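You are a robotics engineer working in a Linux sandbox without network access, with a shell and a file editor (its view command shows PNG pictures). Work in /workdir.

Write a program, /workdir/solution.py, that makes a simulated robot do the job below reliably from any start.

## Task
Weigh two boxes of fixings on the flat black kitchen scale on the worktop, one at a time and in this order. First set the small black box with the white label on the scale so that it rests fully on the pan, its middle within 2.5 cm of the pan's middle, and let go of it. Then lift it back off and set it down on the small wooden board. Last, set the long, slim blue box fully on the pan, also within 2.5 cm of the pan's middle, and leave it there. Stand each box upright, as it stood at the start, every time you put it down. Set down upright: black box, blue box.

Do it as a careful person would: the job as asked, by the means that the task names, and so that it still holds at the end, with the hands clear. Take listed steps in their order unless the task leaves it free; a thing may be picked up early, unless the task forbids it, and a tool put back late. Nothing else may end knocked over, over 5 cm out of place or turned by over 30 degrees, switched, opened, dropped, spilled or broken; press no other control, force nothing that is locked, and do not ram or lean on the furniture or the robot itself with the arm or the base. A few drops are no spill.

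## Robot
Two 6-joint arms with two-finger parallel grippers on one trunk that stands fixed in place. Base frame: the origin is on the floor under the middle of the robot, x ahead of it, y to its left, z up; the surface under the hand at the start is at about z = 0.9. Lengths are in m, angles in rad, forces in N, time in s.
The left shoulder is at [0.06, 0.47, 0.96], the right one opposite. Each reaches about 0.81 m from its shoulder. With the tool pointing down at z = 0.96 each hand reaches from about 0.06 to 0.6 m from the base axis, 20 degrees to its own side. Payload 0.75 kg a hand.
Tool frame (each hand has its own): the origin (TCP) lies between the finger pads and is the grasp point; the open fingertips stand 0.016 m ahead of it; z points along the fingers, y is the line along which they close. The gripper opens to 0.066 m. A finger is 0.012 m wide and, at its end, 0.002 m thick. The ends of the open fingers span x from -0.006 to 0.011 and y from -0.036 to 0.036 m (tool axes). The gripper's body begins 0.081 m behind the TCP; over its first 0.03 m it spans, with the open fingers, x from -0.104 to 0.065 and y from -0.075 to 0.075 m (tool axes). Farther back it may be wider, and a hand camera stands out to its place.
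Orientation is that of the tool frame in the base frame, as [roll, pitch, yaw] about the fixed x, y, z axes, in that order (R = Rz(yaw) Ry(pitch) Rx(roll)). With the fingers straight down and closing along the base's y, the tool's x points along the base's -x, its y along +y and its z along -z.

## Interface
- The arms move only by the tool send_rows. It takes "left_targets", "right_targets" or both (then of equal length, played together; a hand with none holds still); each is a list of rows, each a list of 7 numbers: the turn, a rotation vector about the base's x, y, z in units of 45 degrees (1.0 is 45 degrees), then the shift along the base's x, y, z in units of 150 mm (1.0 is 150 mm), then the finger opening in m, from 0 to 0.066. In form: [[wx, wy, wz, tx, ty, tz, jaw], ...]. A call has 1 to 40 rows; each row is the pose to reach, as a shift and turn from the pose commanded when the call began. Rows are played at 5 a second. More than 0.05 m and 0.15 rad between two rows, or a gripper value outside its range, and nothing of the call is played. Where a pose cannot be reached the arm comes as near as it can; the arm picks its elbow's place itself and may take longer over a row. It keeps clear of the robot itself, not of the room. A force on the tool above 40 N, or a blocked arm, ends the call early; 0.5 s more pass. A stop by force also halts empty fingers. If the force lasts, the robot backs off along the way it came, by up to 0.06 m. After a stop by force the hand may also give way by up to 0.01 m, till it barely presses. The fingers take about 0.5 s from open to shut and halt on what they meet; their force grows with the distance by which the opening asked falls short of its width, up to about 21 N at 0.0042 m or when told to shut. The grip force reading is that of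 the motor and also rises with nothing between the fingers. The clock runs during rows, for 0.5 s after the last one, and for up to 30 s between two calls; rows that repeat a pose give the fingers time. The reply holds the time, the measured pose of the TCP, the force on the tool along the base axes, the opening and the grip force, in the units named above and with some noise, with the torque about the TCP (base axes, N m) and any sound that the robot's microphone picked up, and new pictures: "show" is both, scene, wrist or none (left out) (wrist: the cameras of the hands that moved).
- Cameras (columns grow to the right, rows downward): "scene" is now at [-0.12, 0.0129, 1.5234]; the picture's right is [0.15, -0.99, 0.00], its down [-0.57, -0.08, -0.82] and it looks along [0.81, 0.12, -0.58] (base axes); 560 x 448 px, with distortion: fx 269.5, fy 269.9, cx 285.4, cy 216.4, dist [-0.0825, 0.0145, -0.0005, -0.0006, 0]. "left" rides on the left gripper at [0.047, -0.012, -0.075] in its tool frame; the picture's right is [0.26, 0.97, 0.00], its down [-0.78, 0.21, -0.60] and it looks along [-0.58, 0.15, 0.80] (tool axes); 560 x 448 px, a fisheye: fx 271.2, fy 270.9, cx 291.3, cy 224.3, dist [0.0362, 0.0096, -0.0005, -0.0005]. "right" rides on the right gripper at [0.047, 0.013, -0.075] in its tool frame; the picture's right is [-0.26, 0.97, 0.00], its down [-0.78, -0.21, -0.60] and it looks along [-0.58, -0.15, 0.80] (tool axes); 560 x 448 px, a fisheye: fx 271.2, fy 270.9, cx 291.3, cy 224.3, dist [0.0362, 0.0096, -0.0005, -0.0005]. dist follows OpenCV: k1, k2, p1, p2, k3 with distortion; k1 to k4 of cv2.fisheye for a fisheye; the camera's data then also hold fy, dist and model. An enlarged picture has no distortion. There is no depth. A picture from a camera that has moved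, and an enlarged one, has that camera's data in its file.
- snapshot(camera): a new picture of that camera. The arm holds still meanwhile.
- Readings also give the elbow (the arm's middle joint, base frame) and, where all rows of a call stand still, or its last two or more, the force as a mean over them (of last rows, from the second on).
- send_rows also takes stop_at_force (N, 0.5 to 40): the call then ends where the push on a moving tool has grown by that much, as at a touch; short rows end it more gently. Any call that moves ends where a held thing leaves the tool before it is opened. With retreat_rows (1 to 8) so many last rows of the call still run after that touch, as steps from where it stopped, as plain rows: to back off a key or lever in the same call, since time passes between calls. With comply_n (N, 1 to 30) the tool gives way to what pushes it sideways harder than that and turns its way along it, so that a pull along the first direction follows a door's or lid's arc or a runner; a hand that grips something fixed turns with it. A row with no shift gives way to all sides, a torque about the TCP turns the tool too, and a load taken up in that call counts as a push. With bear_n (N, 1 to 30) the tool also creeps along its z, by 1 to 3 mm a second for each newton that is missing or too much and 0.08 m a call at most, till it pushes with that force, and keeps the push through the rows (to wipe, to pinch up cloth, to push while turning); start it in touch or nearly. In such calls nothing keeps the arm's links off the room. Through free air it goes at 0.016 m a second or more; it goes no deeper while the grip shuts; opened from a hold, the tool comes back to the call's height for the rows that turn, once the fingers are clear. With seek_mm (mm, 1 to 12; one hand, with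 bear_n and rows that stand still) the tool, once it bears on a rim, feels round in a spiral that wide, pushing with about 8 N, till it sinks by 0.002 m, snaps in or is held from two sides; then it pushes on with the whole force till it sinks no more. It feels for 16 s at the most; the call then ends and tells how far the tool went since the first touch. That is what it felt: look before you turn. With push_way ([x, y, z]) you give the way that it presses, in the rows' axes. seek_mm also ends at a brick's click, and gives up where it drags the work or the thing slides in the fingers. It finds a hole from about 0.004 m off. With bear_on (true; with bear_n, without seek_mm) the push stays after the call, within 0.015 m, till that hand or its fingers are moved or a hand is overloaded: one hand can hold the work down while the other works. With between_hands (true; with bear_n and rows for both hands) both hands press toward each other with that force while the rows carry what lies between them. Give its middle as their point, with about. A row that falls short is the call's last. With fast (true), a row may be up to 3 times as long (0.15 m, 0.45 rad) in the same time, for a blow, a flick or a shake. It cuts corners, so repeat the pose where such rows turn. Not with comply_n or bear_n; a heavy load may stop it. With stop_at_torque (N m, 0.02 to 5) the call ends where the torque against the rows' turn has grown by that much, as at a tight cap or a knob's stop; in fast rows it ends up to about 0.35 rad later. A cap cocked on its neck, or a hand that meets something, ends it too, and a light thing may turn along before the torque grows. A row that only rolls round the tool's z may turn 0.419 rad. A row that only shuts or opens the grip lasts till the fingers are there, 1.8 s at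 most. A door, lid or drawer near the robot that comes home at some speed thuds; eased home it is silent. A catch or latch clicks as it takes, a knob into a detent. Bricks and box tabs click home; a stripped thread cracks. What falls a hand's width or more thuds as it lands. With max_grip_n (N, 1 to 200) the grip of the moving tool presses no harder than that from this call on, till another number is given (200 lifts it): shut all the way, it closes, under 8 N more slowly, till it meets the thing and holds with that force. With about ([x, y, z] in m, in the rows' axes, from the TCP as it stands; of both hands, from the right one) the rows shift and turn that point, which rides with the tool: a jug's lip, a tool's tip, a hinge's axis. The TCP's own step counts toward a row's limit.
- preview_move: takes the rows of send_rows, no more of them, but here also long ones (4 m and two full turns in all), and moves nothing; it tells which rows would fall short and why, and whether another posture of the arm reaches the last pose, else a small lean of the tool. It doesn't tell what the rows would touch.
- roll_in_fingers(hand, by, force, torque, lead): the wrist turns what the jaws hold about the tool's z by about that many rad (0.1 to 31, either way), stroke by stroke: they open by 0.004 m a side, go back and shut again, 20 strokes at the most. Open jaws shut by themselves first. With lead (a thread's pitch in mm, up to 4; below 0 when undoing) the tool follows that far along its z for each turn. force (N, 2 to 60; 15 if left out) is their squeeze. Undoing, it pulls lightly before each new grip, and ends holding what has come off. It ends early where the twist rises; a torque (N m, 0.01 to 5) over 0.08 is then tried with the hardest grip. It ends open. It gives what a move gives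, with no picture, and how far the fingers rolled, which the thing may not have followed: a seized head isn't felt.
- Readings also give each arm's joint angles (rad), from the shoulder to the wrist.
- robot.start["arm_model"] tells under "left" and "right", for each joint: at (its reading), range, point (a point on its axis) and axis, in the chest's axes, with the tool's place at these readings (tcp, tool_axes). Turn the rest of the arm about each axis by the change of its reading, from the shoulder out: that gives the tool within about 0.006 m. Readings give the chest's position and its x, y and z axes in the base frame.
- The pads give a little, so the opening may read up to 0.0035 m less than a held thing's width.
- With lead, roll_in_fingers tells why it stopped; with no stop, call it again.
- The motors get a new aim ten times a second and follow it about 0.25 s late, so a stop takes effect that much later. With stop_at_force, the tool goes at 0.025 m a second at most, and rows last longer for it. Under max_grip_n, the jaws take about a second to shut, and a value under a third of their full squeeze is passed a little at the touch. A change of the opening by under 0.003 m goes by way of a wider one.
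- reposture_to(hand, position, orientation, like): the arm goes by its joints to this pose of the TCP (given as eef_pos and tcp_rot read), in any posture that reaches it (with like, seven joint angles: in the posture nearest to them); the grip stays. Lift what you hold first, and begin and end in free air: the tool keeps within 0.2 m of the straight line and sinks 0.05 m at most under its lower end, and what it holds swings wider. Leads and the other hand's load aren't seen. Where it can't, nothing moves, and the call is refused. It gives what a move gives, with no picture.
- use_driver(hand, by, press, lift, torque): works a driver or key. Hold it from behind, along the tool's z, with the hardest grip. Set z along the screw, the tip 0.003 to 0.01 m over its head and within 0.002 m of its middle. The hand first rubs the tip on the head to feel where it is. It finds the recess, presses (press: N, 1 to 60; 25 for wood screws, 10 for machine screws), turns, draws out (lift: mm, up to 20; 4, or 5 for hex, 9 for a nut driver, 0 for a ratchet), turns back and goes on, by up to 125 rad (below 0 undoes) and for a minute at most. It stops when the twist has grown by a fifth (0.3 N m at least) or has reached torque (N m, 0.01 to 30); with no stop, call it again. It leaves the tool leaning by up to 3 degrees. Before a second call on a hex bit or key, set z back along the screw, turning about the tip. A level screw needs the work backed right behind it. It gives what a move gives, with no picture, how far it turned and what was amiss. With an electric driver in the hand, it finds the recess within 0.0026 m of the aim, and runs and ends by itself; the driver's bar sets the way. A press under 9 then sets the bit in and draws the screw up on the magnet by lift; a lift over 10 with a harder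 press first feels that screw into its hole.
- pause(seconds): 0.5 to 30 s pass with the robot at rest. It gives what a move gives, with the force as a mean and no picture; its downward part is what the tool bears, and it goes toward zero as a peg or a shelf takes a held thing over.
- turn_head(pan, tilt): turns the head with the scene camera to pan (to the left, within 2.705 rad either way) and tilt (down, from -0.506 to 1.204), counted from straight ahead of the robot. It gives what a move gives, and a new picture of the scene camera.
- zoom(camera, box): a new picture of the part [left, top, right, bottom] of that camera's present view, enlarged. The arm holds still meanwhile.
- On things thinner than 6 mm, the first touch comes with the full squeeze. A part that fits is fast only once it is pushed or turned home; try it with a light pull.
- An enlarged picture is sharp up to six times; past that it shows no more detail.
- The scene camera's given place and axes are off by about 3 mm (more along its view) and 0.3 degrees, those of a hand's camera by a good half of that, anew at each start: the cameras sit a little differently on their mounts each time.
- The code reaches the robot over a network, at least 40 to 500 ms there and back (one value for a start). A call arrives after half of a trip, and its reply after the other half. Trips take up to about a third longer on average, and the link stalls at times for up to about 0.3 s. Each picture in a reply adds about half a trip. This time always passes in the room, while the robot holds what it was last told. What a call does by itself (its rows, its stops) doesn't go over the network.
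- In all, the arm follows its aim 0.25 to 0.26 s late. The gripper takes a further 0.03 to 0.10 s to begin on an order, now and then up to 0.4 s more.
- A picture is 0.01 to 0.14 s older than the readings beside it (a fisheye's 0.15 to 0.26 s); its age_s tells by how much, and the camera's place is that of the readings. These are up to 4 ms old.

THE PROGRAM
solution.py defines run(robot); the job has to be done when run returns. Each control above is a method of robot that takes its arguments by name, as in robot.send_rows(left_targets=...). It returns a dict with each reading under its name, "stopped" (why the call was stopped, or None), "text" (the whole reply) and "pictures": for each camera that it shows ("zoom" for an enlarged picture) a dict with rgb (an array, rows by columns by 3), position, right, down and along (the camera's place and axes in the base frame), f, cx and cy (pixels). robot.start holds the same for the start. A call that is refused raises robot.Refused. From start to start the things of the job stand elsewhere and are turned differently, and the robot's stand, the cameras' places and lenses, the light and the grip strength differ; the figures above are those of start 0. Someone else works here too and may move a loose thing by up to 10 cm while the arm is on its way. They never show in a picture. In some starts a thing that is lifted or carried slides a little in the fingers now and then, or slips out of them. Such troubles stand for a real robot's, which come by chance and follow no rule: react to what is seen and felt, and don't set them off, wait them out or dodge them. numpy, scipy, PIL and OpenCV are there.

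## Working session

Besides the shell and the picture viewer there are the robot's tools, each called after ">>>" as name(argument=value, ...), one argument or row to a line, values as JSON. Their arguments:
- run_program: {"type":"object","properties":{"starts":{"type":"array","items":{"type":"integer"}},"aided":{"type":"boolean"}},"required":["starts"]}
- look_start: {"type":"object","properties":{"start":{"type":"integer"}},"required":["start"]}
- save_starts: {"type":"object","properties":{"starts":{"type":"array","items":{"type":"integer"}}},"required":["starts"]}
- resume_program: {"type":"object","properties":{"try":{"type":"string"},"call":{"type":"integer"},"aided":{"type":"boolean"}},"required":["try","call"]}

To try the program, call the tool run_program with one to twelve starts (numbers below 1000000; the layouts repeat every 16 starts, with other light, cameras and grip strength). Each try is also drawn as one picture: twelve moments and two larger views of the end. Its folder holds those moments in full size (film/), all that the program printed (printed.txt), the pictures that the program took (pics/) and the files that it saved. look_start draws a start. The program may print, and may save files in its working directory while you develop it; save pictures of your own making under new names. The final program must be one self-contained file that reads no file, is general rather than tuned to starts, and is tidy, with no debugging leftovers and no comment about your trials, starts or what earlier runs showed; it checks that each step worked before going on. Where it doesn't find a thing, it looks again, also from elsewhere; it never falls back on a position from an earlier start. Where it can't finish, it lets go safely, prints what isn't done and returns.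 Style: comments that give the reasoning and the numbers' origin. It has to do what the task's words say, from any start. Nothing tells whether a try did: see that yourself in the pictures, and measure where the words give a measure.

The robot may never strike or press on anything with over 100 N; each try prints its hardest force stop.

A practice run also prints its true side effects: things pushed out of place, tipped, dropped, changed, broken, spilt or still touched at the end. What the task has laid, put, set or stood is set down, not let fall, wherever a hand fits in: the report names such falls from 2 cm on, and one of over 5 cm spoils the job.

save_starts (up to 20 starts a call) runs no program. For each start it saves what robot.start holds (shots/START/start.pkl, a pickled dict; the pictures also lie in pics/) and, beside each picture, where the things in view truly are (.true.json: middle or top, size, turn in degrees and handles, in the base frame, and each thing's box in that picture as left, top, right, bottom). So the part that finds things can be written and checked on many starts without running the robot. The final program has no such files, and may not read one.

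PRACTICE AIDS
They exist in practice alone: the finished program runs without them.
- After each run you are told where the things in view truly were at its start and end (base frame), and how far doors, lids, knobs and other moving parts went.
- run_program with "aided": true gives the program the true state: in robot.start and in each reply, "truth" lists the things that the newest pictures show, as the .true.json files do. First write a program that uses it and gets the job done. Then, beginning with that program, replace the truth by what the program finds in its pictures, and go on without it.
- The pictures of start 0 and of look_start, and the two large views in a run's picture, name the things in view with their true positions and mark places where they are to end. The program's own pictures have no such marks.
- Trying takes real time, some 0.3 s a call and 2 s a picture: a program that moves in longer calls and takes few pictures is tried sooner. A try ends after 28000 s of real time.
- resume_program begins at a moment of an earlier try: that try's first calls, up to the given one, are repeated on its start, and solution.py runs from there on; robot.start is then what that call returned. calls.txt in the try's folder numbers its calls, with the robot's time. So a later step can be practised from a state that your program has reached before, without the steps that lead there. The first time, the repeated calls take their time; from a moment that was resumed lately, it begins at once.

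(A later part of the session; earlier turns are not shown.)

>>> run_program(
  starts=[0,1,2,3,4,5,6,7],
  aided=true,
)

```text
start 0: the program ran to its end; ended at 92 s after 52 calls; force stops 0; side effects: none; picture: runs/008_start0/film.png
truly, at the start (base frame, m): brad box middle [0.358, 0.021, 0.942], turned -90.0 degrees; kitchen scale pan top [0.498, -0.23, 0.918], turned -90.0 degrees; veneered panel middle [0.615, -0.01, 0.909], turned -10.0 degrees; shim box middle [0.403, 0.157, 1.01], turned 154.0 degrees; kitchen scale tare button middle [0.394, -0.285, 0.919], slid to -0.0 (shut 0.0, open 0.002); kitchen scale middle [0.48, -0.23, 0.909], turned -90.0 degrees; dishwasher start button middle [0.293, -0.258, 0.78], slid to -0.0 (shut 0.0, open 0.004)
truly, at the end (base frame, m): brad box middle [0.503, -0.229, 0.96], turned -91.0 degrees; kitchen scale pan top [0.498, -0.23, 0.918], turned -90.0 degrees; veneered panel middle [0.615, -0.01, 0.909], turned -10.0 degrees; shim box middle [0.403, 0.157, 1.01], turned 154.0 degrees; kitchen scale tare button middle [0.394, -0.285, 0.919], slid to -0.0 (shut 0.0, open 0.002); kitchen scale middle [0.48, -0.23, 0.909], turned -90.0 degrees; screw clamp middle [0.599, 0.238, 1.471], turned -90.0 degrees; screw clamp middle [0.599, 0.592, 1.476], turned -90.0 degrees; dishwasher start button middle [0.293, -0.258, 0.78], slid to -0.0 (shut 0.0, open 0.004); clamp pad middle [0.628, 0.238, 1.455], slid to 0.0001 (shut -0.012, open 0.008); clamp arm middle [0.591, 0.238, 1.499], slid to 0.0 (shut -0.031, open 0.055); work glove middle [0.643, -0.298, 1.463]
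truly, parts that move: kitchen scale tare button slides from 0 (shut) to 2 (open) mm: -0 at the start, -0 to -0 on the way, -0 at the end; dishwasher start button slides from 0 (shut) to 4 (open) mm: -0 at the start, -0 to -0 on the way, -0 at the end; clamp arm slides from -31 (shut) to 55 (open) mm: 0 at the start, 0 to 0 on the way, 0 at the end; clamp pad slides from -12 (shut) to 8 (open) mm: 0.1 at the start, 0.1 to 0.1 on the way, 0.1 at the end
Traceback (most recent call last):
  File "solution.py", line 1380, in run
    try: _run(Proxy(robot))
         ~~~~^^^^^^^^^^^^^^
  File "solution.py", line 1301, in run
    bring(scene, box, plate)
    ~~~~~^^^^^^^^^^^^^^^^^^^
  File "solution.py", line 1288, in bring
    raise RuntimeError("gave up")
RuntimeError: gave up
[42 79s] is_placed True black box scale [ 5.9 18.8]
[42 79s] SETBACK the right arm has no clear way
[45 84s] SETBACK the right arm has no clear way
[46 84s] SETBACK the right arm has no clear way
[47 84s] SETBACK the right arm has no clear way
[48 84s] SETBACK the right arm has no clear way
[49 84s] SETBACK the right arm has no clear way
[50 84s] SETBACK the right arm has no clear way
[51 84s] SETBACK the right arm has no clear way

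start 1: the program ran to its end; ended at 387 s after 182 calls; force stops 0; side effects: none; picture: runs/008_start1/film.png
truly, at the start (base frame, m): brad box middle [0.346, 0.084, 0.942], turned -90.0 degrees; kitchen scale pan top [0.491, -0.08, 0.918], turned -90.0 degrees; veneered panel middle [0.587, 0.219, 0.909], turned -179.0 degrees; shim box middle [0.369, 0.22, 1.01], turned 115.0 degrees; kitchen scale tare button middle [0.387, -0.135, 0.919], slid to -0.0 (shut 0.0, open 0.002); kitchen scale middle [0.473, -0.08, 0.909], turned -90.0 degrees; dishwasher start button middle [0.293, -0.108, 0.78], slid to -0.0 (shut 0.0, open 0.004)
truly, at the end (base frame, m): brad box middle [0.587, 0.216, 0.96], turned 10.0 degrees; kitchen scale pan top [0.491, -0.08, 0.918], turned -90.0 degrees; veneered panel middle [0.587, 0.219, 0.909], turned -179.0 degrees; shim box middle [0.49, -0.084, 1.028], turned 115.0 degrees; screw clamp middle [0.599, 0.388, 1.471], turned -90.0 degrees; kitchen scale tare button middle [0.387, -0.135, 0.919], slid to -0.0 (shut 0.0, open 0.002); clamp pad middle [0.629, 0.388, 1.455], slid to 0.0001 (shut -0.012, open 0.008); clamp arm middle [0.591, 0.388, 1.499], slid to 0.0 (shut -0.031, open 0.055)
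truly, parts that move: kitchen scale tare button slides from 0 (shut) to 2 (open) mm: -0 at the start, -0 to -0 on the way, -0 at the end; dishwasher start button slides from 0 (shut) to 4 (open) mm: -0 at the start, -0 to -0 on the way, -0 at the end; clamp pad slides from -12 (shut) to 8 (open) mm: 0.1 at the start, 0.1 to 0.1 on the way, 0.1 at the end; clamp arm slides from -31 (shut) to 55 (open) mm: 0 at the start, 0 to 0 on the way, 0 at the end; clamp handle turns from -2160 (shut) to 1440 (open) degrees: 21.6 at the start, 21.6 to 21.6 on the way, 21.6 at the end
[40 86s] is_placed True black box scale [ 1.8 17.3]
[72 158s] is_placed False black box board [ 163.9 -124.2]
[76 167s] SETBACK something has been moved
[118 249s] is_placed False black box board [ 167.4 -127.3]
[153 312s] is_placed True black box board [ 4.4 11.8]
[182 372s] is_placed True blue box scale [ 3.8 40.7]

start 2: the program ran to its end; ended at 212 s after 113 calls; force stops 0; side effects: none; picture: runs/008_start2/film.png
truly, at the start (base frame, m): brad box middle [0.406, 0.009, 0.942], turned -90.0 degrees; kitchen scale pan top [0.498, -0.127, 0.918], turned -90.0 degrees; veneered panel middle [0.603, 0.141, 0.909], turned 42.0 degrees; shim box middle [0.383, 0.24, 1.01], turned -134.0 degrees; kitchen scale tare button middle [0.394, -0.182, 0.919], slid to -0.0 (shut 0.0, open 0.002); kitchen scale middle [0.48, -0.127, 0.909], turned -90.0 degrees; dishwasher start button middle [0.343, -0.208, 0.78], slid to -0.0 (shut 0.0, open 0.004)
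truly, at the end (base frame, m): brad box middle [0.607, 0.142, 0.96], turned -69.0 degrees; kitchen scale pan top [0.498, -0.127, 0.918], turned -90.0 degrees; veneered panel middle [0.603, 0.141, 0.909], turned 42.0 degrees; shim box middle [0.383, 0.24, 1.01], turned -134.0 degrees; kitchen scale tare button middle [0.394, -0.182, 0.919], slid to -0.0 (shut 0.0, open 0.002); kitchen scale middle [0.48, -0.127, 0.909], turned -90.0 degrees
truly, parts that move: kitchen scale tare button slides from 0 (shut) to 2 (open) mm: -0 at the start, -0 to -0 on the way, -0 at the end; dishwasher start button slides from 0 (shut) to 4 (open) mm: -0 at the start, -0 to -0 on the way, -0 at the end; clamp pad slides from -12 (shut) to 8 (open) mm: 0.1 at the start, 0.1 to 0.1 on the way, 0.1 at the end; clamp arm slides from -31 (shut) to 55 (open) mm: 0 at the start, 0 to 0 on the way, 0 at the end; clamp handle turns from -2160 (shut) to 1440 (open) degrees: 21.6 at the start, 21.6 to 21.6 on the way, 21.6 at the end
Traceback (most recent call last):
  File "solution.py", line 1380, in run
    try: _run(Proxy(robot))
         ~~~~^^^^^^^^^^^^^^
  File "solution.py", line 1301, in run
    bring(scene, box, plate)
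    ~~~~~^^^^^^^^^^^^^^^^^^^
  File "solution.py", line 1281, in bring
    carry_out(scene, move, plate if move.box is box else None)
    ~~~~~~~~~^^^^^^^^^^^^^^^^^^^^^^^^^^^^^^^^^^^^^^^^^^^^^^^^^
  File "solution.py", line 1240, in carry_out
    pick(scene, arm, box, grip)
    ~~~~^^^^^^^^^^^^^^^^^^^^^^^
  File "solution.py", line 1356, in g
    r = f(*a, **k)
  File "solution.py", line 1167, in pick
    travel(scene, arm, joints)
    ~~~~~~^^^^^^^^^^^^^^^^^^^^
  File "solution.py", line 1140, in travel
    arm.follow(way, CARRY_PACE if arm.box else FREE_PACE)
    ~~~~~~~~~~^^^^^^^^^^^^^^^^^^^^^^^^^^^^^^^^^^^^^^^^^^^
  File "solution.py", line 695, in follow
    stopped = self.play(np.stack([np.interp(marks, way, joint) for joint in path.T], -1))
  File "solution.py", line 681, in play
    stopped = self.send(np.c_[rows, np.full(len(rows), self.jaw)])
  File "solution.py", line 667, in send
    reply = self.robot.send_rows(**{self.name + "_targets": np.asarray(rows).tolist()})
  File "solution.py", line 1323, in call
    reply = getattr(s.r, name)(**kw); DBG['n'] += 1; DBG['t'] = reply.get('time', DBG['t'])
Refused: row 3 steps farther than a row can; nothing moved
[46 84s] is_placed True black box scale [ 4.3 21.7]
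[77 141s] is_placed False black box board [ 180.8 -132.6]
[109 200s] is_placed True black box board [ 2.2 21.8]

start 3: the program ran to its end; ended at 161 s after 94 calls; force stops 0; side effects: brad box is still touched; picture: runs/008_start3/film.png
truly, at the start (base frame, m): brad box middle [0.427, 0.024, 0.942], turned -90.0 degrees; kitchen scale pan top [0.498, -0.14, 0.918], turned -90.0 degrees; veneered panel middle [0.704, 0.141, 0.909], turned 152.0 degrees; shim box middle [0.358, 0.117, 1.01], turned 49.0 degrees; kitchen scale tare button middle [0.394, -0.195, 0.919], slid to -0.0 (shut 0.0, open 0.002); kitchen scale middle [0.48, -0.14, 0.909], turned -90.0 degrees; dishwasher start button middle [0.343, -0.058, 0.78], slid to -0.0 (shut 0.0, open 0.004)
truly, at the end (base frame, m): brad box middle [0.5, -0.137, 0.978], turned -91.0 degrees; kitchen scale pan top [0.498, -0.14, 0.918], turned -90.0 degrees; veneered panel middle [0.704, 0.141, 0.909], turned 152.0 degrees; shim box middle [0.419, 0.196, 1.01], turned 49.0 degrees; kitchen scale middle [0.48, -0.14, 0.909], turned -90.0 degrees; kitchen scale tare button middle [0.394, -0.195, 0.919], slid to -0.0 (shut 0.0, open 0.002); dishwasher start button middle [0.343, -0.058, 0.78], slid to -0.0 (shut 0.0, open 0.004); screw clamp middle [0.649, 0.438, 1.471], turned -90.0 degrees
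truly, parts that move: kitchen scale tare button slides from 0 (shut) to 2 (open) mm: -0 at the start, -0 to -0 on the way, -0 at the end; dishwasher start button slides from 0 (shut) to 4 (open) mm: -0 at the start, -0 to -0 on the way, -0 at the end
Traceback (most recent call last):
  File "solution.py", line 1281, in bring
    carry_out(scene, move, plate if move.box is box else None)
    ~~~~~~~~~^^^^^^^^^^^^^^^^^^^^^^^^^^^^^^^^^^^^^^^^^^^^^^^^^
  File "solution.py", line 1249, in carry_out
    travel(scene, arm, arm.joints_for(lifted(box, end) @ arm.grip))
    ~~~~~~^^^^^^^^^^^^^^^^^^^^^^^^^^^^^^^^^^^^^^^^^^^^^^^^^^^^^^^^^
  File "solution.py", line 1139, in travel
    raise Setback(f"the {arm.name} arm has no clear way")
<run_path>.Setback: the right arm has no clear way

During handling of the above exception, another exception occurred:

Traceback (most recent call last):
  File "solution.py", line 1380, in run
    try: _run(Proxy(robot))
         ~~~~^^^^^^^^^^^^^^
  File "solution.py", line 1301, in run
    bring(scene, box, plate)
    ~~~~~^^^^^^^^^^^^^^^^^^^
  File "solution.py", line 1286, in bring
    make_safe(scene)
    ~~~~~~~~~^^^^^^^
  File "solution.py", line 1259, in make_safe
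    raise RuntimeError("still holding")
RuntimeError: still holding
[41 71s] is_placed False black box scale [ 179.1 -119.5]
[78 134s] is_placed True black box scale [ 2.6 22.3]
[94 161s] SETBACK the right arm has no clear way

start 4: the program ran to its end; ended at 156 s after 79 calls; force stops 0; side effects: none; picture: runs/008_start4/film.png
truly, at the start (base frame, m): brad box middle [0.347, -0.162, 0.942], turned -90.0 degrees; kitchen scale pan top [0.448, -0.307, 0.918], turned -90.0 degrees; veneered panel middle [0.635, -0.186, 0.909], turned -101.0 degrees; shim box middle [0.365, -0.054, 1.01], turned -92.0 degrees; kitchen scale tare button middle [0.344, -0.362, 0.919], slid to -0.0 (shut 0.0, open 0.002); kitchen scale middle [0.43, -0.307, 0.909], turned -90.0 degrees; dishwasher start button middle [0.293, -0.258, 0.78], slid to -0.0 (shut 0.0, open 0.004)
truly, at the end (base frame, m): brad box middle [0.447, -0.307, 0.96], turned -90.0 degrees; veneered panel middle [0.635, -0.186, 0.909], turned -101.0 degrees; shim box middle [0.389, -0.01, 1.01], turned -92.0 degrees; kitchen scale tare button middle [0.344, -0.362, 0.919], slid to -0.0 (shut 0.0, open 0.002); kitchen scale middle [0.43, -0.307, 0.909], turned -90.0 degrees; screw clamp middle [0.599, 0.238, 1.471], turned -90.0 degrees; screw clamp middle [0.599, 0.592, 1.476], turned -90.0 degrees; dishwasher start button middle [0.293, -0.258, 0.78], slid to -0.0 (shut 0.0, open 0.004); work glove middle [0.643, -0.298, 1.463]; clamp arm middle [0.591, 0.238, 1.499], slid to 0.0 (shut -0.031, open 0.055)
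truly, parts that move: kitchen scale tare button slides from 0 (shut) to 2 (open) mm: -0 at the start, -0 to -0 on the way, -0 at the end; dishwasher start button slides from 0 (shut) to 4 (open) mm: -0 at the start, -0 to -0 on the way, -0 at the end; clamp arm slides from -31 (shut) to 55 (open) mm: 0 at the start, 0 to 0 on the way, 0 at the end
Traceback (most recent call last):
  File "solution.py", line 1380, in run
    try: _run(Proxy(robot))
         ~~~~^^^^^^^^^^^^^^
  File "solution.py", line 1301, in run
    bring(scene, box, plate)
    ~~~~~^^^^^^^^^^^^^^^^^^^
  File "solution.py", line 1288, in bring
    raise RuntimeError("gave up")
RuntimeError: gave up
[42 84s] is_placed False black box scale [ 177.5 -100.7]
[71 142s] is_placed True black box scale [ 0.9 24.2]
[71 142s] SETBACK the right arm has no clear way
[72 142s] SETBACK the right arm has no clear way
[73 142s] SETBACK the right arm has no clear way
[74 142s] SETBACK the right arm has no clear way
[75 142s] SETBACK the right arm has no clear way
[76 142s] SETBACK the right arm has no clear way
[77 142s] SETBACK the right arm has no clear way
[78 142s] SETBACK the right arm has no clear way

start 5: the program ran to its end; ended at 277 s after 141 calls; force stops 0; side effects: none; picture: runs/008_start5/film.png
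truly, at the start (base frame, m): brad box middle [0.4, 0.072, 0.942], turned -90.0 degrees; kitchen scale pan top [0.489, -0.08, 0.918], turned -90.0 degrees; veneered panel middle [0.704, 0.128, 0.909], turned -80.0 degrees; shim box middle [0.374, 0.18, 1.01], turned 28.0 degrees; kitchen scale tare button middle [0.385, -0.135, 0.919], slid to -0.0 (shut 0.0, open 0.002); kitchen scale middle [0.471, -0.08, 0.909], turned -90.0 degrees; dishwasher start button middle [0.293, -0.108, 0.78], slid to -0.0 (shut 0.0, open 0.004)
truly, at the end (base frame, m): brad box middle [0.71, 0.126, 0.96], turned -91.0 degrees; kitchen scale pan top [0.489, -0.08, 0.918], turned -90.0 degrees; veneered panel middle [0.704, 0.128, 0.909], turned -80.0 degrees; shim box middle [0.489, -0.08, 1.028], turned -32.0 degrees; screw clamp middle [0.599, 0.388, 1.471], turned -90.0 degrees; kitchen scale tare button middle [0.385, -0.135, 0.919], slid to -0.0 (shut 0.0, open 0.002); clamp pad middle [0.629, 0.388, 1.455], slid to 0.0001 (shut -0.012, open 0.008); clamp arm middle [0.591, 0.388, 1.499], slid to 0.0 (shut -0.031, open 0.055); kitchen scale middle [0.471, -0.08, 0.909], turned -90.0 degrees
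truly, parts that move: kitchen scale tare button slides from 0 (shut) to 2 (open) mm: -0 at the start, -0 to -0 on the way, -0 at the end; dishwasher start button slides from 0 (shut) to 4 (open) mm: -0 at the start, -0 to -0 on the way, -0 at the end; clamp pad slides from -12 (shut) to 8 (open) mm: 0.1 at the start, 0.1 to 0.1 on the way, 0.1 at the end; clamp arm slides from -31 (shut) to 55 (open) mm: 0 at the start, 0 to 0 on the way, 0 at the end; clamp handle turns from -2160 (shut) to 1440 (open) degrees: 21.6 at the start, 21.6 to 21.6 on the way, 21.6 at the end
[15 34s] SETBACK the black box is not where it was
[49 103s] is_placed True black box scale [ 2.1 18.1]
[79 158s] is_placed False black box board [ 303.7 -240. ]
[110 216s] is_placed True black box board [ 4.7 11.6]
[141 277s] is_placed True blue box scale [ 1.6 38.8]

start 6: the program ran to its end; ended at 105 s after 46 calls; force stops 4, the hardest at 40 N; side effects: brad box is still touched; brad box does not stay where it was left; picture: runs/008_start6/film.png
truly, at the start (base frame, m): brad box middle [0.482, 0.033, 0.942], turned -90.0 degrees; kitchen scale pan top [0.548, -0.133, 0.918], turned -90.0 degrees; veneered panel middle [0.641, 0.187, 0.909], turned 72.0 degrees; shim box middle [0.47, 0.167, 1.01], turned 174.0 degrees; kitchen scale tare button middle [0.444, -0.188, 0.919], slid to -0.0 (shut 0.0, open 0.002); kitchen scale middle [0.53, -0.133, 0.909], turned -90.0 degrees; dishwasher start button middle [0.393, -0.258, 0.78], slid to -0.0 (shut 0.0, open 0.004)
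truly, at the end (base frame, m): brad box middle [0.561, 0.001, 0.952], turned -92.0 degrees; kitchen scale pan top [0.548, -0.133, 0.918], turned -90.0 degrees; veneered panel middle [0.641, 0.187, 0.909], turned 72.0 degrees; shim box middle [0.47, 0.167, 1.01], turned 174.0 degrees; kitchen scale middle [0.53, -0.133, 0.909], turned -90.0 degrees; dishwasher start button middle [0.393, -0.258, 0.78], slid to -0.0 (shut 0.0, open 0.004)
truly, parts that move: kitchen scale tare button slides from 0 (shut) to 2 (open) mm: -0 at the start, -0 to -0 on the way, -0 at the end; dishwasher start button slides from 0 (shut) to 4 (open) mm: -0 at the start, -0 to -0 on the way, -0 at the end
Traceback (most recent call last):
  File "solution.py", line 1281, in bring
    carry_out(scene, move, plate if move.box is box else None)
    ~~~~~~~~~^^^^^^^^^^^^^^^^^^^^^^^^^^^^^^^^^^^^^^^^^^^^^^^^^
  File "solution.py", line 1249, in carry_out
    travel(scene, arm, arm.joints_for(lifted(box, end) @ arm.grip))
    ~~~~~~^^^^^^^^^^^^^^^^^^^^^^^^^^^^^^^^^^^^^^^^^^^^^^^^^^^^^^^^^
  File "solution.py", line 1140, in travel
    arm.follow(way, CARRY_PACE if arm.box else FREE_PACE)
    ~~~~~~~~~~^^^^^^^^^^^^^^^^^^^^^^^^^^^^^^^^^^^^^^^^^^^
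  File "solution.py", line 703, in follow
    raise Setback(f"the {self.name} arm was {stopped}")
<run_path>.Setback: the right arm was stopped in row 4 (right hand): the force on the tool passed its limit at 40 N (the readings are from after the stop); the commanded pose is now the measured one

During handling of the above exception, another exception occurred:

Traceback (most recent call last):
  File "solution.py", line 1380, in run
    try: _run(Proxy(robot))
         ~~~~^^^^^^^^^^^^^^
  File "solution.py", line 1301, in run
    bring(scene, box, plate)
    ~~~~~^^^^^^^^^^^^^^^^^^^
  File "solution.py", line 1286, in bring
    make_safe(scene)
    ~~~~~~~~~^^^^^^^
  File "solution.py", line 1259, in make_safe
    raise RuntimeError("still holding")
RuntimeError: still holding
[14 36s] SETBACK something has been moved
[21 58s] SETBACK something has been moved
[43 101s] STOPPED stopped in row 4 (right hand): the force on the tool passed its limit at 40 N (the readings are from after the s
[44 102s] STOPPED stopped in row 4 (right hand): the force on the tool passed its limit at 40 N (the readings are from after the s
[45 104s] STOPPED stopped in row 4 (right hand): the force on the tool passed its limit at 40 N (the readings are from after the s
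[46 105s] STOPPED stopped in row 4 (right hand): the force on the tool passed its limit at 40 N (the readings are from after the s
[46 105s] SETBACK the right arm was stopped in row 4 (right hand): the force on the tool passed its limit at 40 N (the readings ar

start 7: the program ran to its end; ended at 97 s after 54 calls; force stops 0; side effects: none; picture: runs/008_start7/film.png
truly, at the start (base frame, m): brad box middle [0.304, 0.013, 0.942], turned -90.0 degrees; kitchen scale pan top [0.448, -0.172, 0.918], turned -90.0 degrees; veneered panel middle [0.544, 0.089, 0.909], turned 8.0 degrees; shim box middle [0.342, 0.211, 1.01], turned 135.0 degrees; kitchen scale tare button middle [0.344, -0.227, 0.919], slid to -0.0 (shut 0.0, open 0.002); kitchen scale middle [0.43, -0.172, 0.909], turned -90.0 degrees; dishwasher start button middle [0.293, -0.108, 0.78], slid to -0.0 (shut 0.0, open 0.004)
truly, at the end (base frame, m): brad box middle [0.451, -0.173, 0.96], turned -90.0 degrees; kitchen scale pan top [0.448, -0.172, 0.918], turned -90.0 degrees; veneered panel middle [0.544, 0.089, 0.909], turned 8.0 degrees; shim box middle [0.342, 0.211, 1.01], turned 135.0 degrees; kitchen scale tare button middle [0.344, -0.227, 0.919], slid to -0.0 (shut 0.0, open 0.002); screw clamp middle [0.599, 0.388, 1.471], turned -90.0 degrees; kitchen scale middle [0.43, -0.172, 0.909], turned -90.0 degrees; clamp pad middle [0.629, 0.388, 1.455], slid to 0.0001 (shut -0.012, open 0.008); clamp arm middle [0.591, 0.388, 1.499], slid to 0.0 (shut -0.031, open 0.055)
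truly, parts that move: kitchen scale tare button slides from 0 (shut) to 2 (open) mm: -0 at the start, -0 to -0 on the way, -0 at the end; dishwasher start button slides from 0 (shut) to 4 (open) mm: -0 at the start, -0 to -0 on the way, -0 at the end; clamp pad slides from -12 (shut) to 8 (open) mm: 0.1 at the start, 0.1 to 0.1 on the way, 0.1 at the end; clamp arm slides from -31 (shut) to 55 (open) mm: 0 at the start, 0 to 0 on the way, 0 at the end
Traceback (most recent call last):
  File "solution.py", line 1380, in run
    try: _run(Proxy(robot))
         ~~~~^^^^^^^^^^^^^^
  File "solution.py", line 1301, in run
    bring(scene, box, plate)
    ~~~~~^^^^^^^^^^^^^^^^^^^
  File "solution.py", line 1288, in bring
    raise RuntimeError("gave up")
RuntimeError: gave up
[44 81s] is_placed True black box scale [ 4.4 20.7]
[44 81s] SETBACK the right arm has no clear way
[47 86s] SETBACK the right arm has no clear way
[48 86s] SETBACK the right arm has no clear way
[49 86s] SETBACK the right arm has no clear way
[50 86s] SETBACK the right arm has no clear way
[51 86s] SETBACK the right arm has no clear way
[52 86s] SETBACK the right arm has no clear way
[53 86s] SETBACK the right arm has no clear way
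```

```bash
cd /workdir/dev; wc -l p*.py wrap.py; cat p1_geo.py p4_arm.py
```

```text
   89 p1_geo.py
  355 p2_vis.py
   95 p3_find.py
  232 p4_arm.py
  111 p5_scene.py
  225 p6_plan.py
  194 p7_job.py
   39 pt.py
   85 wrap.py
 1425 total
import itertools
from collections import namedtuple

import cv2
import numpy as np
from scipy import ndimage
from scipy.linalg import block_diag
from scipy.spatial.transform import Rotation

DEG = np.pi / 180
UP = np.array([0.0, 0.0, 1.0])
WORKTOP_Z = 0.9


class Setback(Exception):
    """A step did not work out: make things safe, look afresh and try again."""


# ---------------------------------------------------------------------------
# Poses are 4 x 4 matrices; most helpers also take stacks of them.
# A "twist" is a small change of pose: rotation vector, then shift, in base axes.
# ---------------------------------------------------------------------------

def turn(axis, angle):
    """Rotation matrices about the x (0), y (1) or z (2) axis."""
    angle = np.asarray(angle, float)
    i, j = (axis + 1) % 3, (axis + 2) % 3
    rot = np.zeros(angle.shape + (3, 3))
    rot[..., axis, axis] = 1
    rot[..., i, i] = rot[..., j, j] = np.cos(angle)
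    rot[..., j, i] = np.sin(angle)
    rot[..., i, j] = -rot[..., j, i]
    return rot


def make_pose(rot, place):
    rot, place = np.asarray(rot, float), np.asarray(place, float)
    pose = np.zeros(np.broadcast_shapes(rot.shape[:-2], place.shape[:-1]) + (4, 4))
    pose[..., :3, :3], pose[..., :3, 3], pose[..., 3, 3] = rot, place, 1
    return pose


def shifted(pose, by):
    return make_pose(pose[..., :3, :3], pose[..., :3, 3] + by)


def to_world(pose, points):
    return points @ np.swapaxes(pose[..., :3, :3], -1, -2) + pose[..., None, :3, 3]


def to_local(pose, points):
    return (points - pose[..., None, :3, 3]) @ pose[..., :3, :3]


def twisted(pose, twist):
    """The pose, turned about its own origin and shifted."""
    twist = np.asarray(twist, float)
    rot = Rotation.from_rotvec(twist[..., :3].reshape(-1, 3)).as_matrix().reshape(twist.shape[:-1] + (3, 3))
    return make_pose(rot @ pose[..., :3, :3], pose[..., :3, 3] + twist[..., 3:])


def twist_between(start, end):
    rot = Rotation.from_matrix(end[..., :3, :3] @ np.swapaxes(start[..., :3, :3], -1, -2))
    return np.concatenate([rot.as_rotvec(), end[..., :3, 3] - start[..., :3, 3]], -1)


def length(vectors):
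    return np.linalg.norm(vectors, axis=-1)


def unit(vectors):
    return vectors / (length(vectors)[..., None] + 1e-12)


def spread(tilt_deg, yaw_deg, across, height):
    """Standard deviations of a twist, as a matrix that scales unit noise."""
    return np.diag([tilt_deg * DEG, tilt_deg * DEG, yaw_deg * DEG, across, across, height])


def tilt_of(pose):
    return np.arccos(np.clip(pose[..., 2, 2], -1, 1))


def righted(pose):
    """The pose, turned upright by the shortest way."""
    axis = unit(np.cross(pose[..., :3, 2], UP))
    return twisted(pose, np.concatenate([axis * tilt_of(pose)[..., None], 0 * axis], -1))


# ---------------------------------------------------------------------------
# The arms
# ---------------------------------------------------------------------------

# Link lengths, the upper arm's crank and the joint ranges are those of the robot's
# arm_model. The ranges are cut by 0.05 to 0.1 rad, and by more where the wrist or the elbow
# would stretch out: with the elbow under 0.7 rad, friction alone reads as a force of 40 N.
UPPER_ARM, FOREARM, HAND, CRANK = 0.3059, 0.300, 0.1997, 0.1974
JOINT_LOW = np.array([-2.9, -1.7, 0.68, -2.9, 0.25, -2.9])
JOINT_HIGH = np.array([2.9, 1.17, 3.0, 2.9, 2.15, 2.9])
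DEAD_BAND = np.array([3, 19, 10, 5, 5, 4]) / 1000       # rad that friction holds each joint back
OPEN = 0.066
PINCH = np.array([0.004, 0, 0.009])                     # where the flared fingers touch (tool axes)

# Balls (middle in tool axes, radius) around the open fingers, their rail, the camera,
# the motor block and the wrist; and around the arm, by their share of the link's length.
HAND_BALLS = np.array(
    [(x, sign * y, z, radius) for sign in (-1, 1) for x, y, z, radius in (
        (0.004, 0.036, 0.008, 0.007), (0.003, 0.040, -0.012, 0.011), (0.002, 0.045, -0.032, 0.017),
        (0.012, 0.047, -0.055, 0.018), (-0.012, 0.047, -0.055, 0.018),
        (0, 0.06, -0.086, 0.022), (0, 0.025, -0.086, 0.022), (0.052, 0.013, -0.08, 0.016))]
    + [(-0.085, 0, -0.107, 0.033), (-0.045, 0, -0.118, 0.02), (-0.005, 0, -0.12, 0.033),
       (0, 0, -0.16, 0.042), (0, 0, -0.2, 0.04)])
FOREARM_BALLS = np.array([(0, 0.05), (0.13, 0.05), (0.3, 0.03), (0.43, 0.03), (0.57, 0.03),
                          (0.73, 0.05), (0.87, 0.04)])
UPPER_ARM_BALLS = np.array([(0.5, 0.045), (0.75, 0.045)])
BALL_RADII = np.concatenate([balls[:, -1] for balls in (HAND_BALLS, FOREARM_BALLS, UPPER_ARM_BALLS)])

# Metres per row (five rows a second).
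FREE_PACE, CARRY_PACE, FINE_PACE = 0.03, 0.016, 0.007


def forward(joints):
    """The elbow's place and the tool's pose, from the shoulder."""
    q = np.moveaxis(joints, -1, 0)
    upper = turn(2, q[0]) @ turn(1, q[1] + CRANK - np.pi / 2)
    fore = turn(2, q[0]) @ turn(1, q[1] + q[2] - np.pi / 2)
    tool = fore @ turn(0, q[3]) @ turn(1, q[4]) @ turn(0, q[5]) @ turn(1, np.pi / 2)
    elbow = UPPER_ARM * upper[..., 0]
    return elbow, make_pose(tool, elbow + FOREARM * fore[..., 0] + HAND * tool[..., 2])


def wrist_of(tool):
    return tool[..., :3, 3] - HAND * tool[..., :3, 2]


def inverse(tool):
    """Joint angles, elbow up, for a tool pose from the shoulder; stretched if it is too far."""
    x, y, z = np.moveaxis(wrist_of(tool), -1, 0)
    span, swing, rise = length(wrist_of(tool)), np.arctan2(y, x), np.arctan2(z, np.hypot(x, y))
    at_shoulder, at_wrist = (np.arccos(np.clip((near ** 2 + span ** 2 - far ** 2) / (2 * near * span), -1, 1))
                             for near, far in ((UPPER_ARM, FOREARM), (FOREARM, UPPER_ARM)))
    rest = turn(1, rise - at_wrist) @ turn(2, -swing) @ tool[..., :3, :3] @ turn(1, -np.pi / 2)
    return np.stack([swing, np.pi / 2 - rise - at_shoulder - CRANK, at_shoulder + at_wrist + CRANK,
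                     np.arctan2(rest[..., 1, 0], -rest[..., 2, 0]), np.arccos(np.clip(rest[..., 0, 0], -1, 1)),
                     np.arctan2(rest[..., 0, 1], rest[..., 0, 2])], -1)


def way_along(path):
    """The running length of a path of joint angles. A radian counts as 0.3 m, which is about
    the proportion of a row's limits."""
    poses = forward(path)[1]
    steps = twist_between(poses[:-1], poses[1:])
    turning = np.maximum(length(steps[:, :3]), np.abs(np.diff(path, axis=0)).max(1))
    return np.cumsum(np.r_[0, np.maximum(length(steps[:, 3:]), 0.3 * turning) + 1e-9])


class Arm:
    """One arm. The hand truly lies up to 6 degrees from where it is read, mostly through
    offsets in the wrist's joints. Every picture of its camera teaches a Kalman filter more
    of that error: six joint offsets, a twist of the shoulder and a twist of the tool.
    Joint angles are always as read, and poses always corrected."""

    def __init__(self, robot, name):
        self.robot, self.name = robot, name
        self.side = 1 if name == "left" else -1
        self.shoulder = np.array([0.06, 0.47 * self.side, 0]) + robot.start["chest position"]
        self.jaw = OPEN
        self.box = self.grip = None         # what it holds, and the tool's pose in that box's axes
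        self.depth = 0                      # how far the open fingers have gone in toward a box
        self.lead = np.zeros(6)             # how far the joints' aim is ahead of them
        self.error = np.zeros(18)
        self.cov = np.diag(np.repeat([0.011, 0.004, 0.007, 0.045, 0.04, 0.04, 0.006, 0.005, 0.003, 0.001],
                                     [1] * 6 + [3] * 4)) ** 2
        self.given_mount = np.linalg.inv(self.note(robot.start)) @ camera_pose(robot.start["pictures"][name])
        self.mount = self.given_mount
        self.last_look = self.tool

    def note(self, reply):
        """Take over the readings; returns the tool's pose as read."""
        read = make_pose(Rotation.from_euler("xyz", reply[self.name + "_tcp_rot"]).as_matrix(),
                         reply[self.name + "_eef_pos"])
        self.joints = inverse(shifted(read, -self.shoulder))
        self.width, self.force = reply[self.name + "_width"], np.array(reply[self.name + "_ft_force"])
        return read

    def ends(self, error):
        return twisted(make_pose(np.eye(3), self.shoulder), error[6:12]), twisted(np.eye(4), error[12:])

    def pose_at(self, joints, error=None):
        error = self.error if error is None else error
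        base, tip = self.ends(error)
        return base @ forward(joints + error[:6])[1] @ tip

    def joints_for(self, tool):
        base, tip = self.ends(self.error)
        return inverse(np.linalg.inv(base) @ tool @ np.linalg.inv(tip)) - self.error[:6]

    @property
    def tool(self):
        return self.pose_at(self.joints)

    @property
    def box_pose(self):
        return self.tool @ np.linalg.inv(self.grip)

    def balls(self, joints):
        """The middles of the balls around the hand and the arm."""
        elbow, tool = forward(joints + self.error[:6])
        elbow, wrist = elbow[..., None, :], wrist_of(tool)[..., None, :]
        return to_world(self.ends(self.error)[0], np.concatenate(
            [to_world(tool, HAND_BALLS[:, :3]), elbow + (wrist - elbow) * FOREARM_BALLS[:, :1],
             elbow * UPPER_ARM_BALLS[:, :1]], -2))

    # ----- moving -----

    def send(self, rows):
        reply = self.robot.send_rows(**{self.name + "_targets": np.asarray(rows).tolist()})
        self.note(reply)
        return reply["stopped"]

    def play(self, points):
        """One call through these joint angles, a row for each but the first. Each joint's aim
        is led by most of its dead band, so that friction does not bend the way."""
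        aims = [self.joints + self.lead]
        for before, point in itertools.pairwise(points):
            self.lead = np.clip(self.lead + 4 * (point - before), np.minimum(self.lead, -0.8 * DEAD_BAND),
                                np.maximum(self.lead, 0.8 * DEAD_BAND))
            aims.append(point + self.lead)
        poses = forward(np.array(aims + aims[-1:]))[1]
        rows = twist_between(poses[0], poses[1:]) / np.repeat([np.pi / 4, 0.15], 3)
        stopped = self.send(np.c_[rows, np.full(len(rows), self.jaw)])
        self.lead = np.clip(aims[-1] - self.joints, -DEAD_BAND, DEAD_BAND) * (not stopped)
        return stopped

    def follow(self, path, pace):
        """Move through these joint angles, easing in and out of each call."""
        path, stops = np.asarray(path), 0
        while len(path):
            path = np.vstack([self.joints, path])
            way = way_along(path)
            leg = way[-1] / np.ceil(way[-1] / (34 * pace))      # a call takes 40 rows at most
            count = int(leg / pace) + 3
            speed = np.minimum(np.minimum(np.arange(count), np.arange(count)[::-1]) + 1, 3)
            marks = leg * np.cumsum(np.r_[0, speed]) / speed.sum()
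            stopped = self.play(np.stack([np.interp(marks, way, joint) for joint in path.T], -1))
            if self.box and not self.holds():
                raise Setback(f"the {self.box.name} slipped out of the fingers")
            if stopped:
                # Friction in a stretched arm reads as a force along it; anything else is a touch.
                stops += 1
                across = np.cross(self.force, unit(wrist_of(forward(self.joints)[1])))
                if stops > 3 or self.joints[2] > 1.1 or length(across) > 18:
                    raise Setback(f"the {self.name} arm was {stopped}")
                leg = min(way[length(path - self.joints).argmin()], way[-2])
            path = path[way > leg + 1e-10]

    def go_straight(self, tool, pace=FINE_PACE):
        line = np.linspace(0, 1, 11)[1:, None] * twist_between(self.tool, tool)
        self.follow(self.joints_for(twisted(self.tool, line)), pace)

    def settle(self, tool):
        """Make up for what the soft joints leave over: to a millimetre along the fingers'
        travel, but only roughly otherwise, as friction is worth a centimetre in height."""
        for _ in range(3):
            miss = twist_between(self.tool, tool)
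            sideways = miss[3:] @ tool[:3, 1]
            if length(miss[3:]) > 0.025:
                raise Setback(f"something holds the {self.name} arm back")
            if length(miss[3:]) > 0.007 or length(miss[:3]) > 1.5 * DEG:
                self.go_straight(tool)
            elif abs(sideways) > 0.0012:
                self.go_straight(shifted(self.tool, sideways * tool[:3, 1]))

    def holds(self):
        return self.width > 2 * self.box.half.min() - 0.006

    def set_jaw(self, *openings):
        self.jaw = openings[-1]
        self.send([[0] * 6 + [opening] for opening in openings])

    # ----- seeing -----

    def calibrate_mount(self, picture):
        """The camera sits some millimetres off its given place; the open fingers show how."""
        view = View(picture, self.mount)
        in_camera_axes = block_diag(self.mount[:3, :3], self.mount[:3, :3])
        fit = Fit(view, {FINGERS: np.eye(4)}, {FINGERS: spread(0, 0, 0, 0)},
                  in_camera_axes @ spread(0.15, 0.15, 0.0015, 0.003))
        if fit.share(FINGERS) > 0.5:
            self.mount = view.pose

    def view(self):
        """A new picture of the hand's camera, with the fingers and their rail masked."""
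        picture = self.robot.snapshot(camera=self.name)["pictures"][self.name]
        self.joints = inverse(shifted(camera_pose(picture) @ np.linalg.inv(self.given_mount), -self.shoulder))
        view = View(picture, self.mount)
        for sign in (-1, 1):
            view.cover_outline((FINGER_OUTLINE - [0, (OPEN - self.width) / 2, 0]) * [1, sign, 1], 5)
        view.cover_outline(RAIL_OUTLINE, 5)
        view.pose = self.tool @ self.mount
        return view

    def locate(self, view, poses, spreads):
        """Fit the hand's pose, within what is still unknown of it, to the things in view.
        A fit that matches most of their edges is learnt from."""
        moved = twist_between(self.last_look, self.tool)
        self.last_look = self.tool
        # The model of the error is good to 0.3 degrees and 1.5 mm from one posture to the next.
        news = min(1.0, 0.1 + length(moved[:3]) + length(moved[3:]) / 0.2)
        self.cov[12:, 12:] += news * spread(0.3, 0.3, 0.0015, 0.0015) ** 2
        slope = twist_between(self.tool, np.array([self.pose_at(self.joints, self.error + 1e-5 * step)
                                                   for step in np.eye(18)])).T / 1e-5
        unknown = slope @ self.cov @ slope.T
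        fit = Fit(view, poses, spreads, np.linalg.cholesky(unknown), self.tool)
        if fit.share(*spreads) > 0.55:
            gain = self.cov @ slope.T @ np.linalg.inv(unknown)
            self.error += gain @ fit.twist
            self.cov -= gain @ (unknown - fit.cov) @ gain.T
        return fit
```

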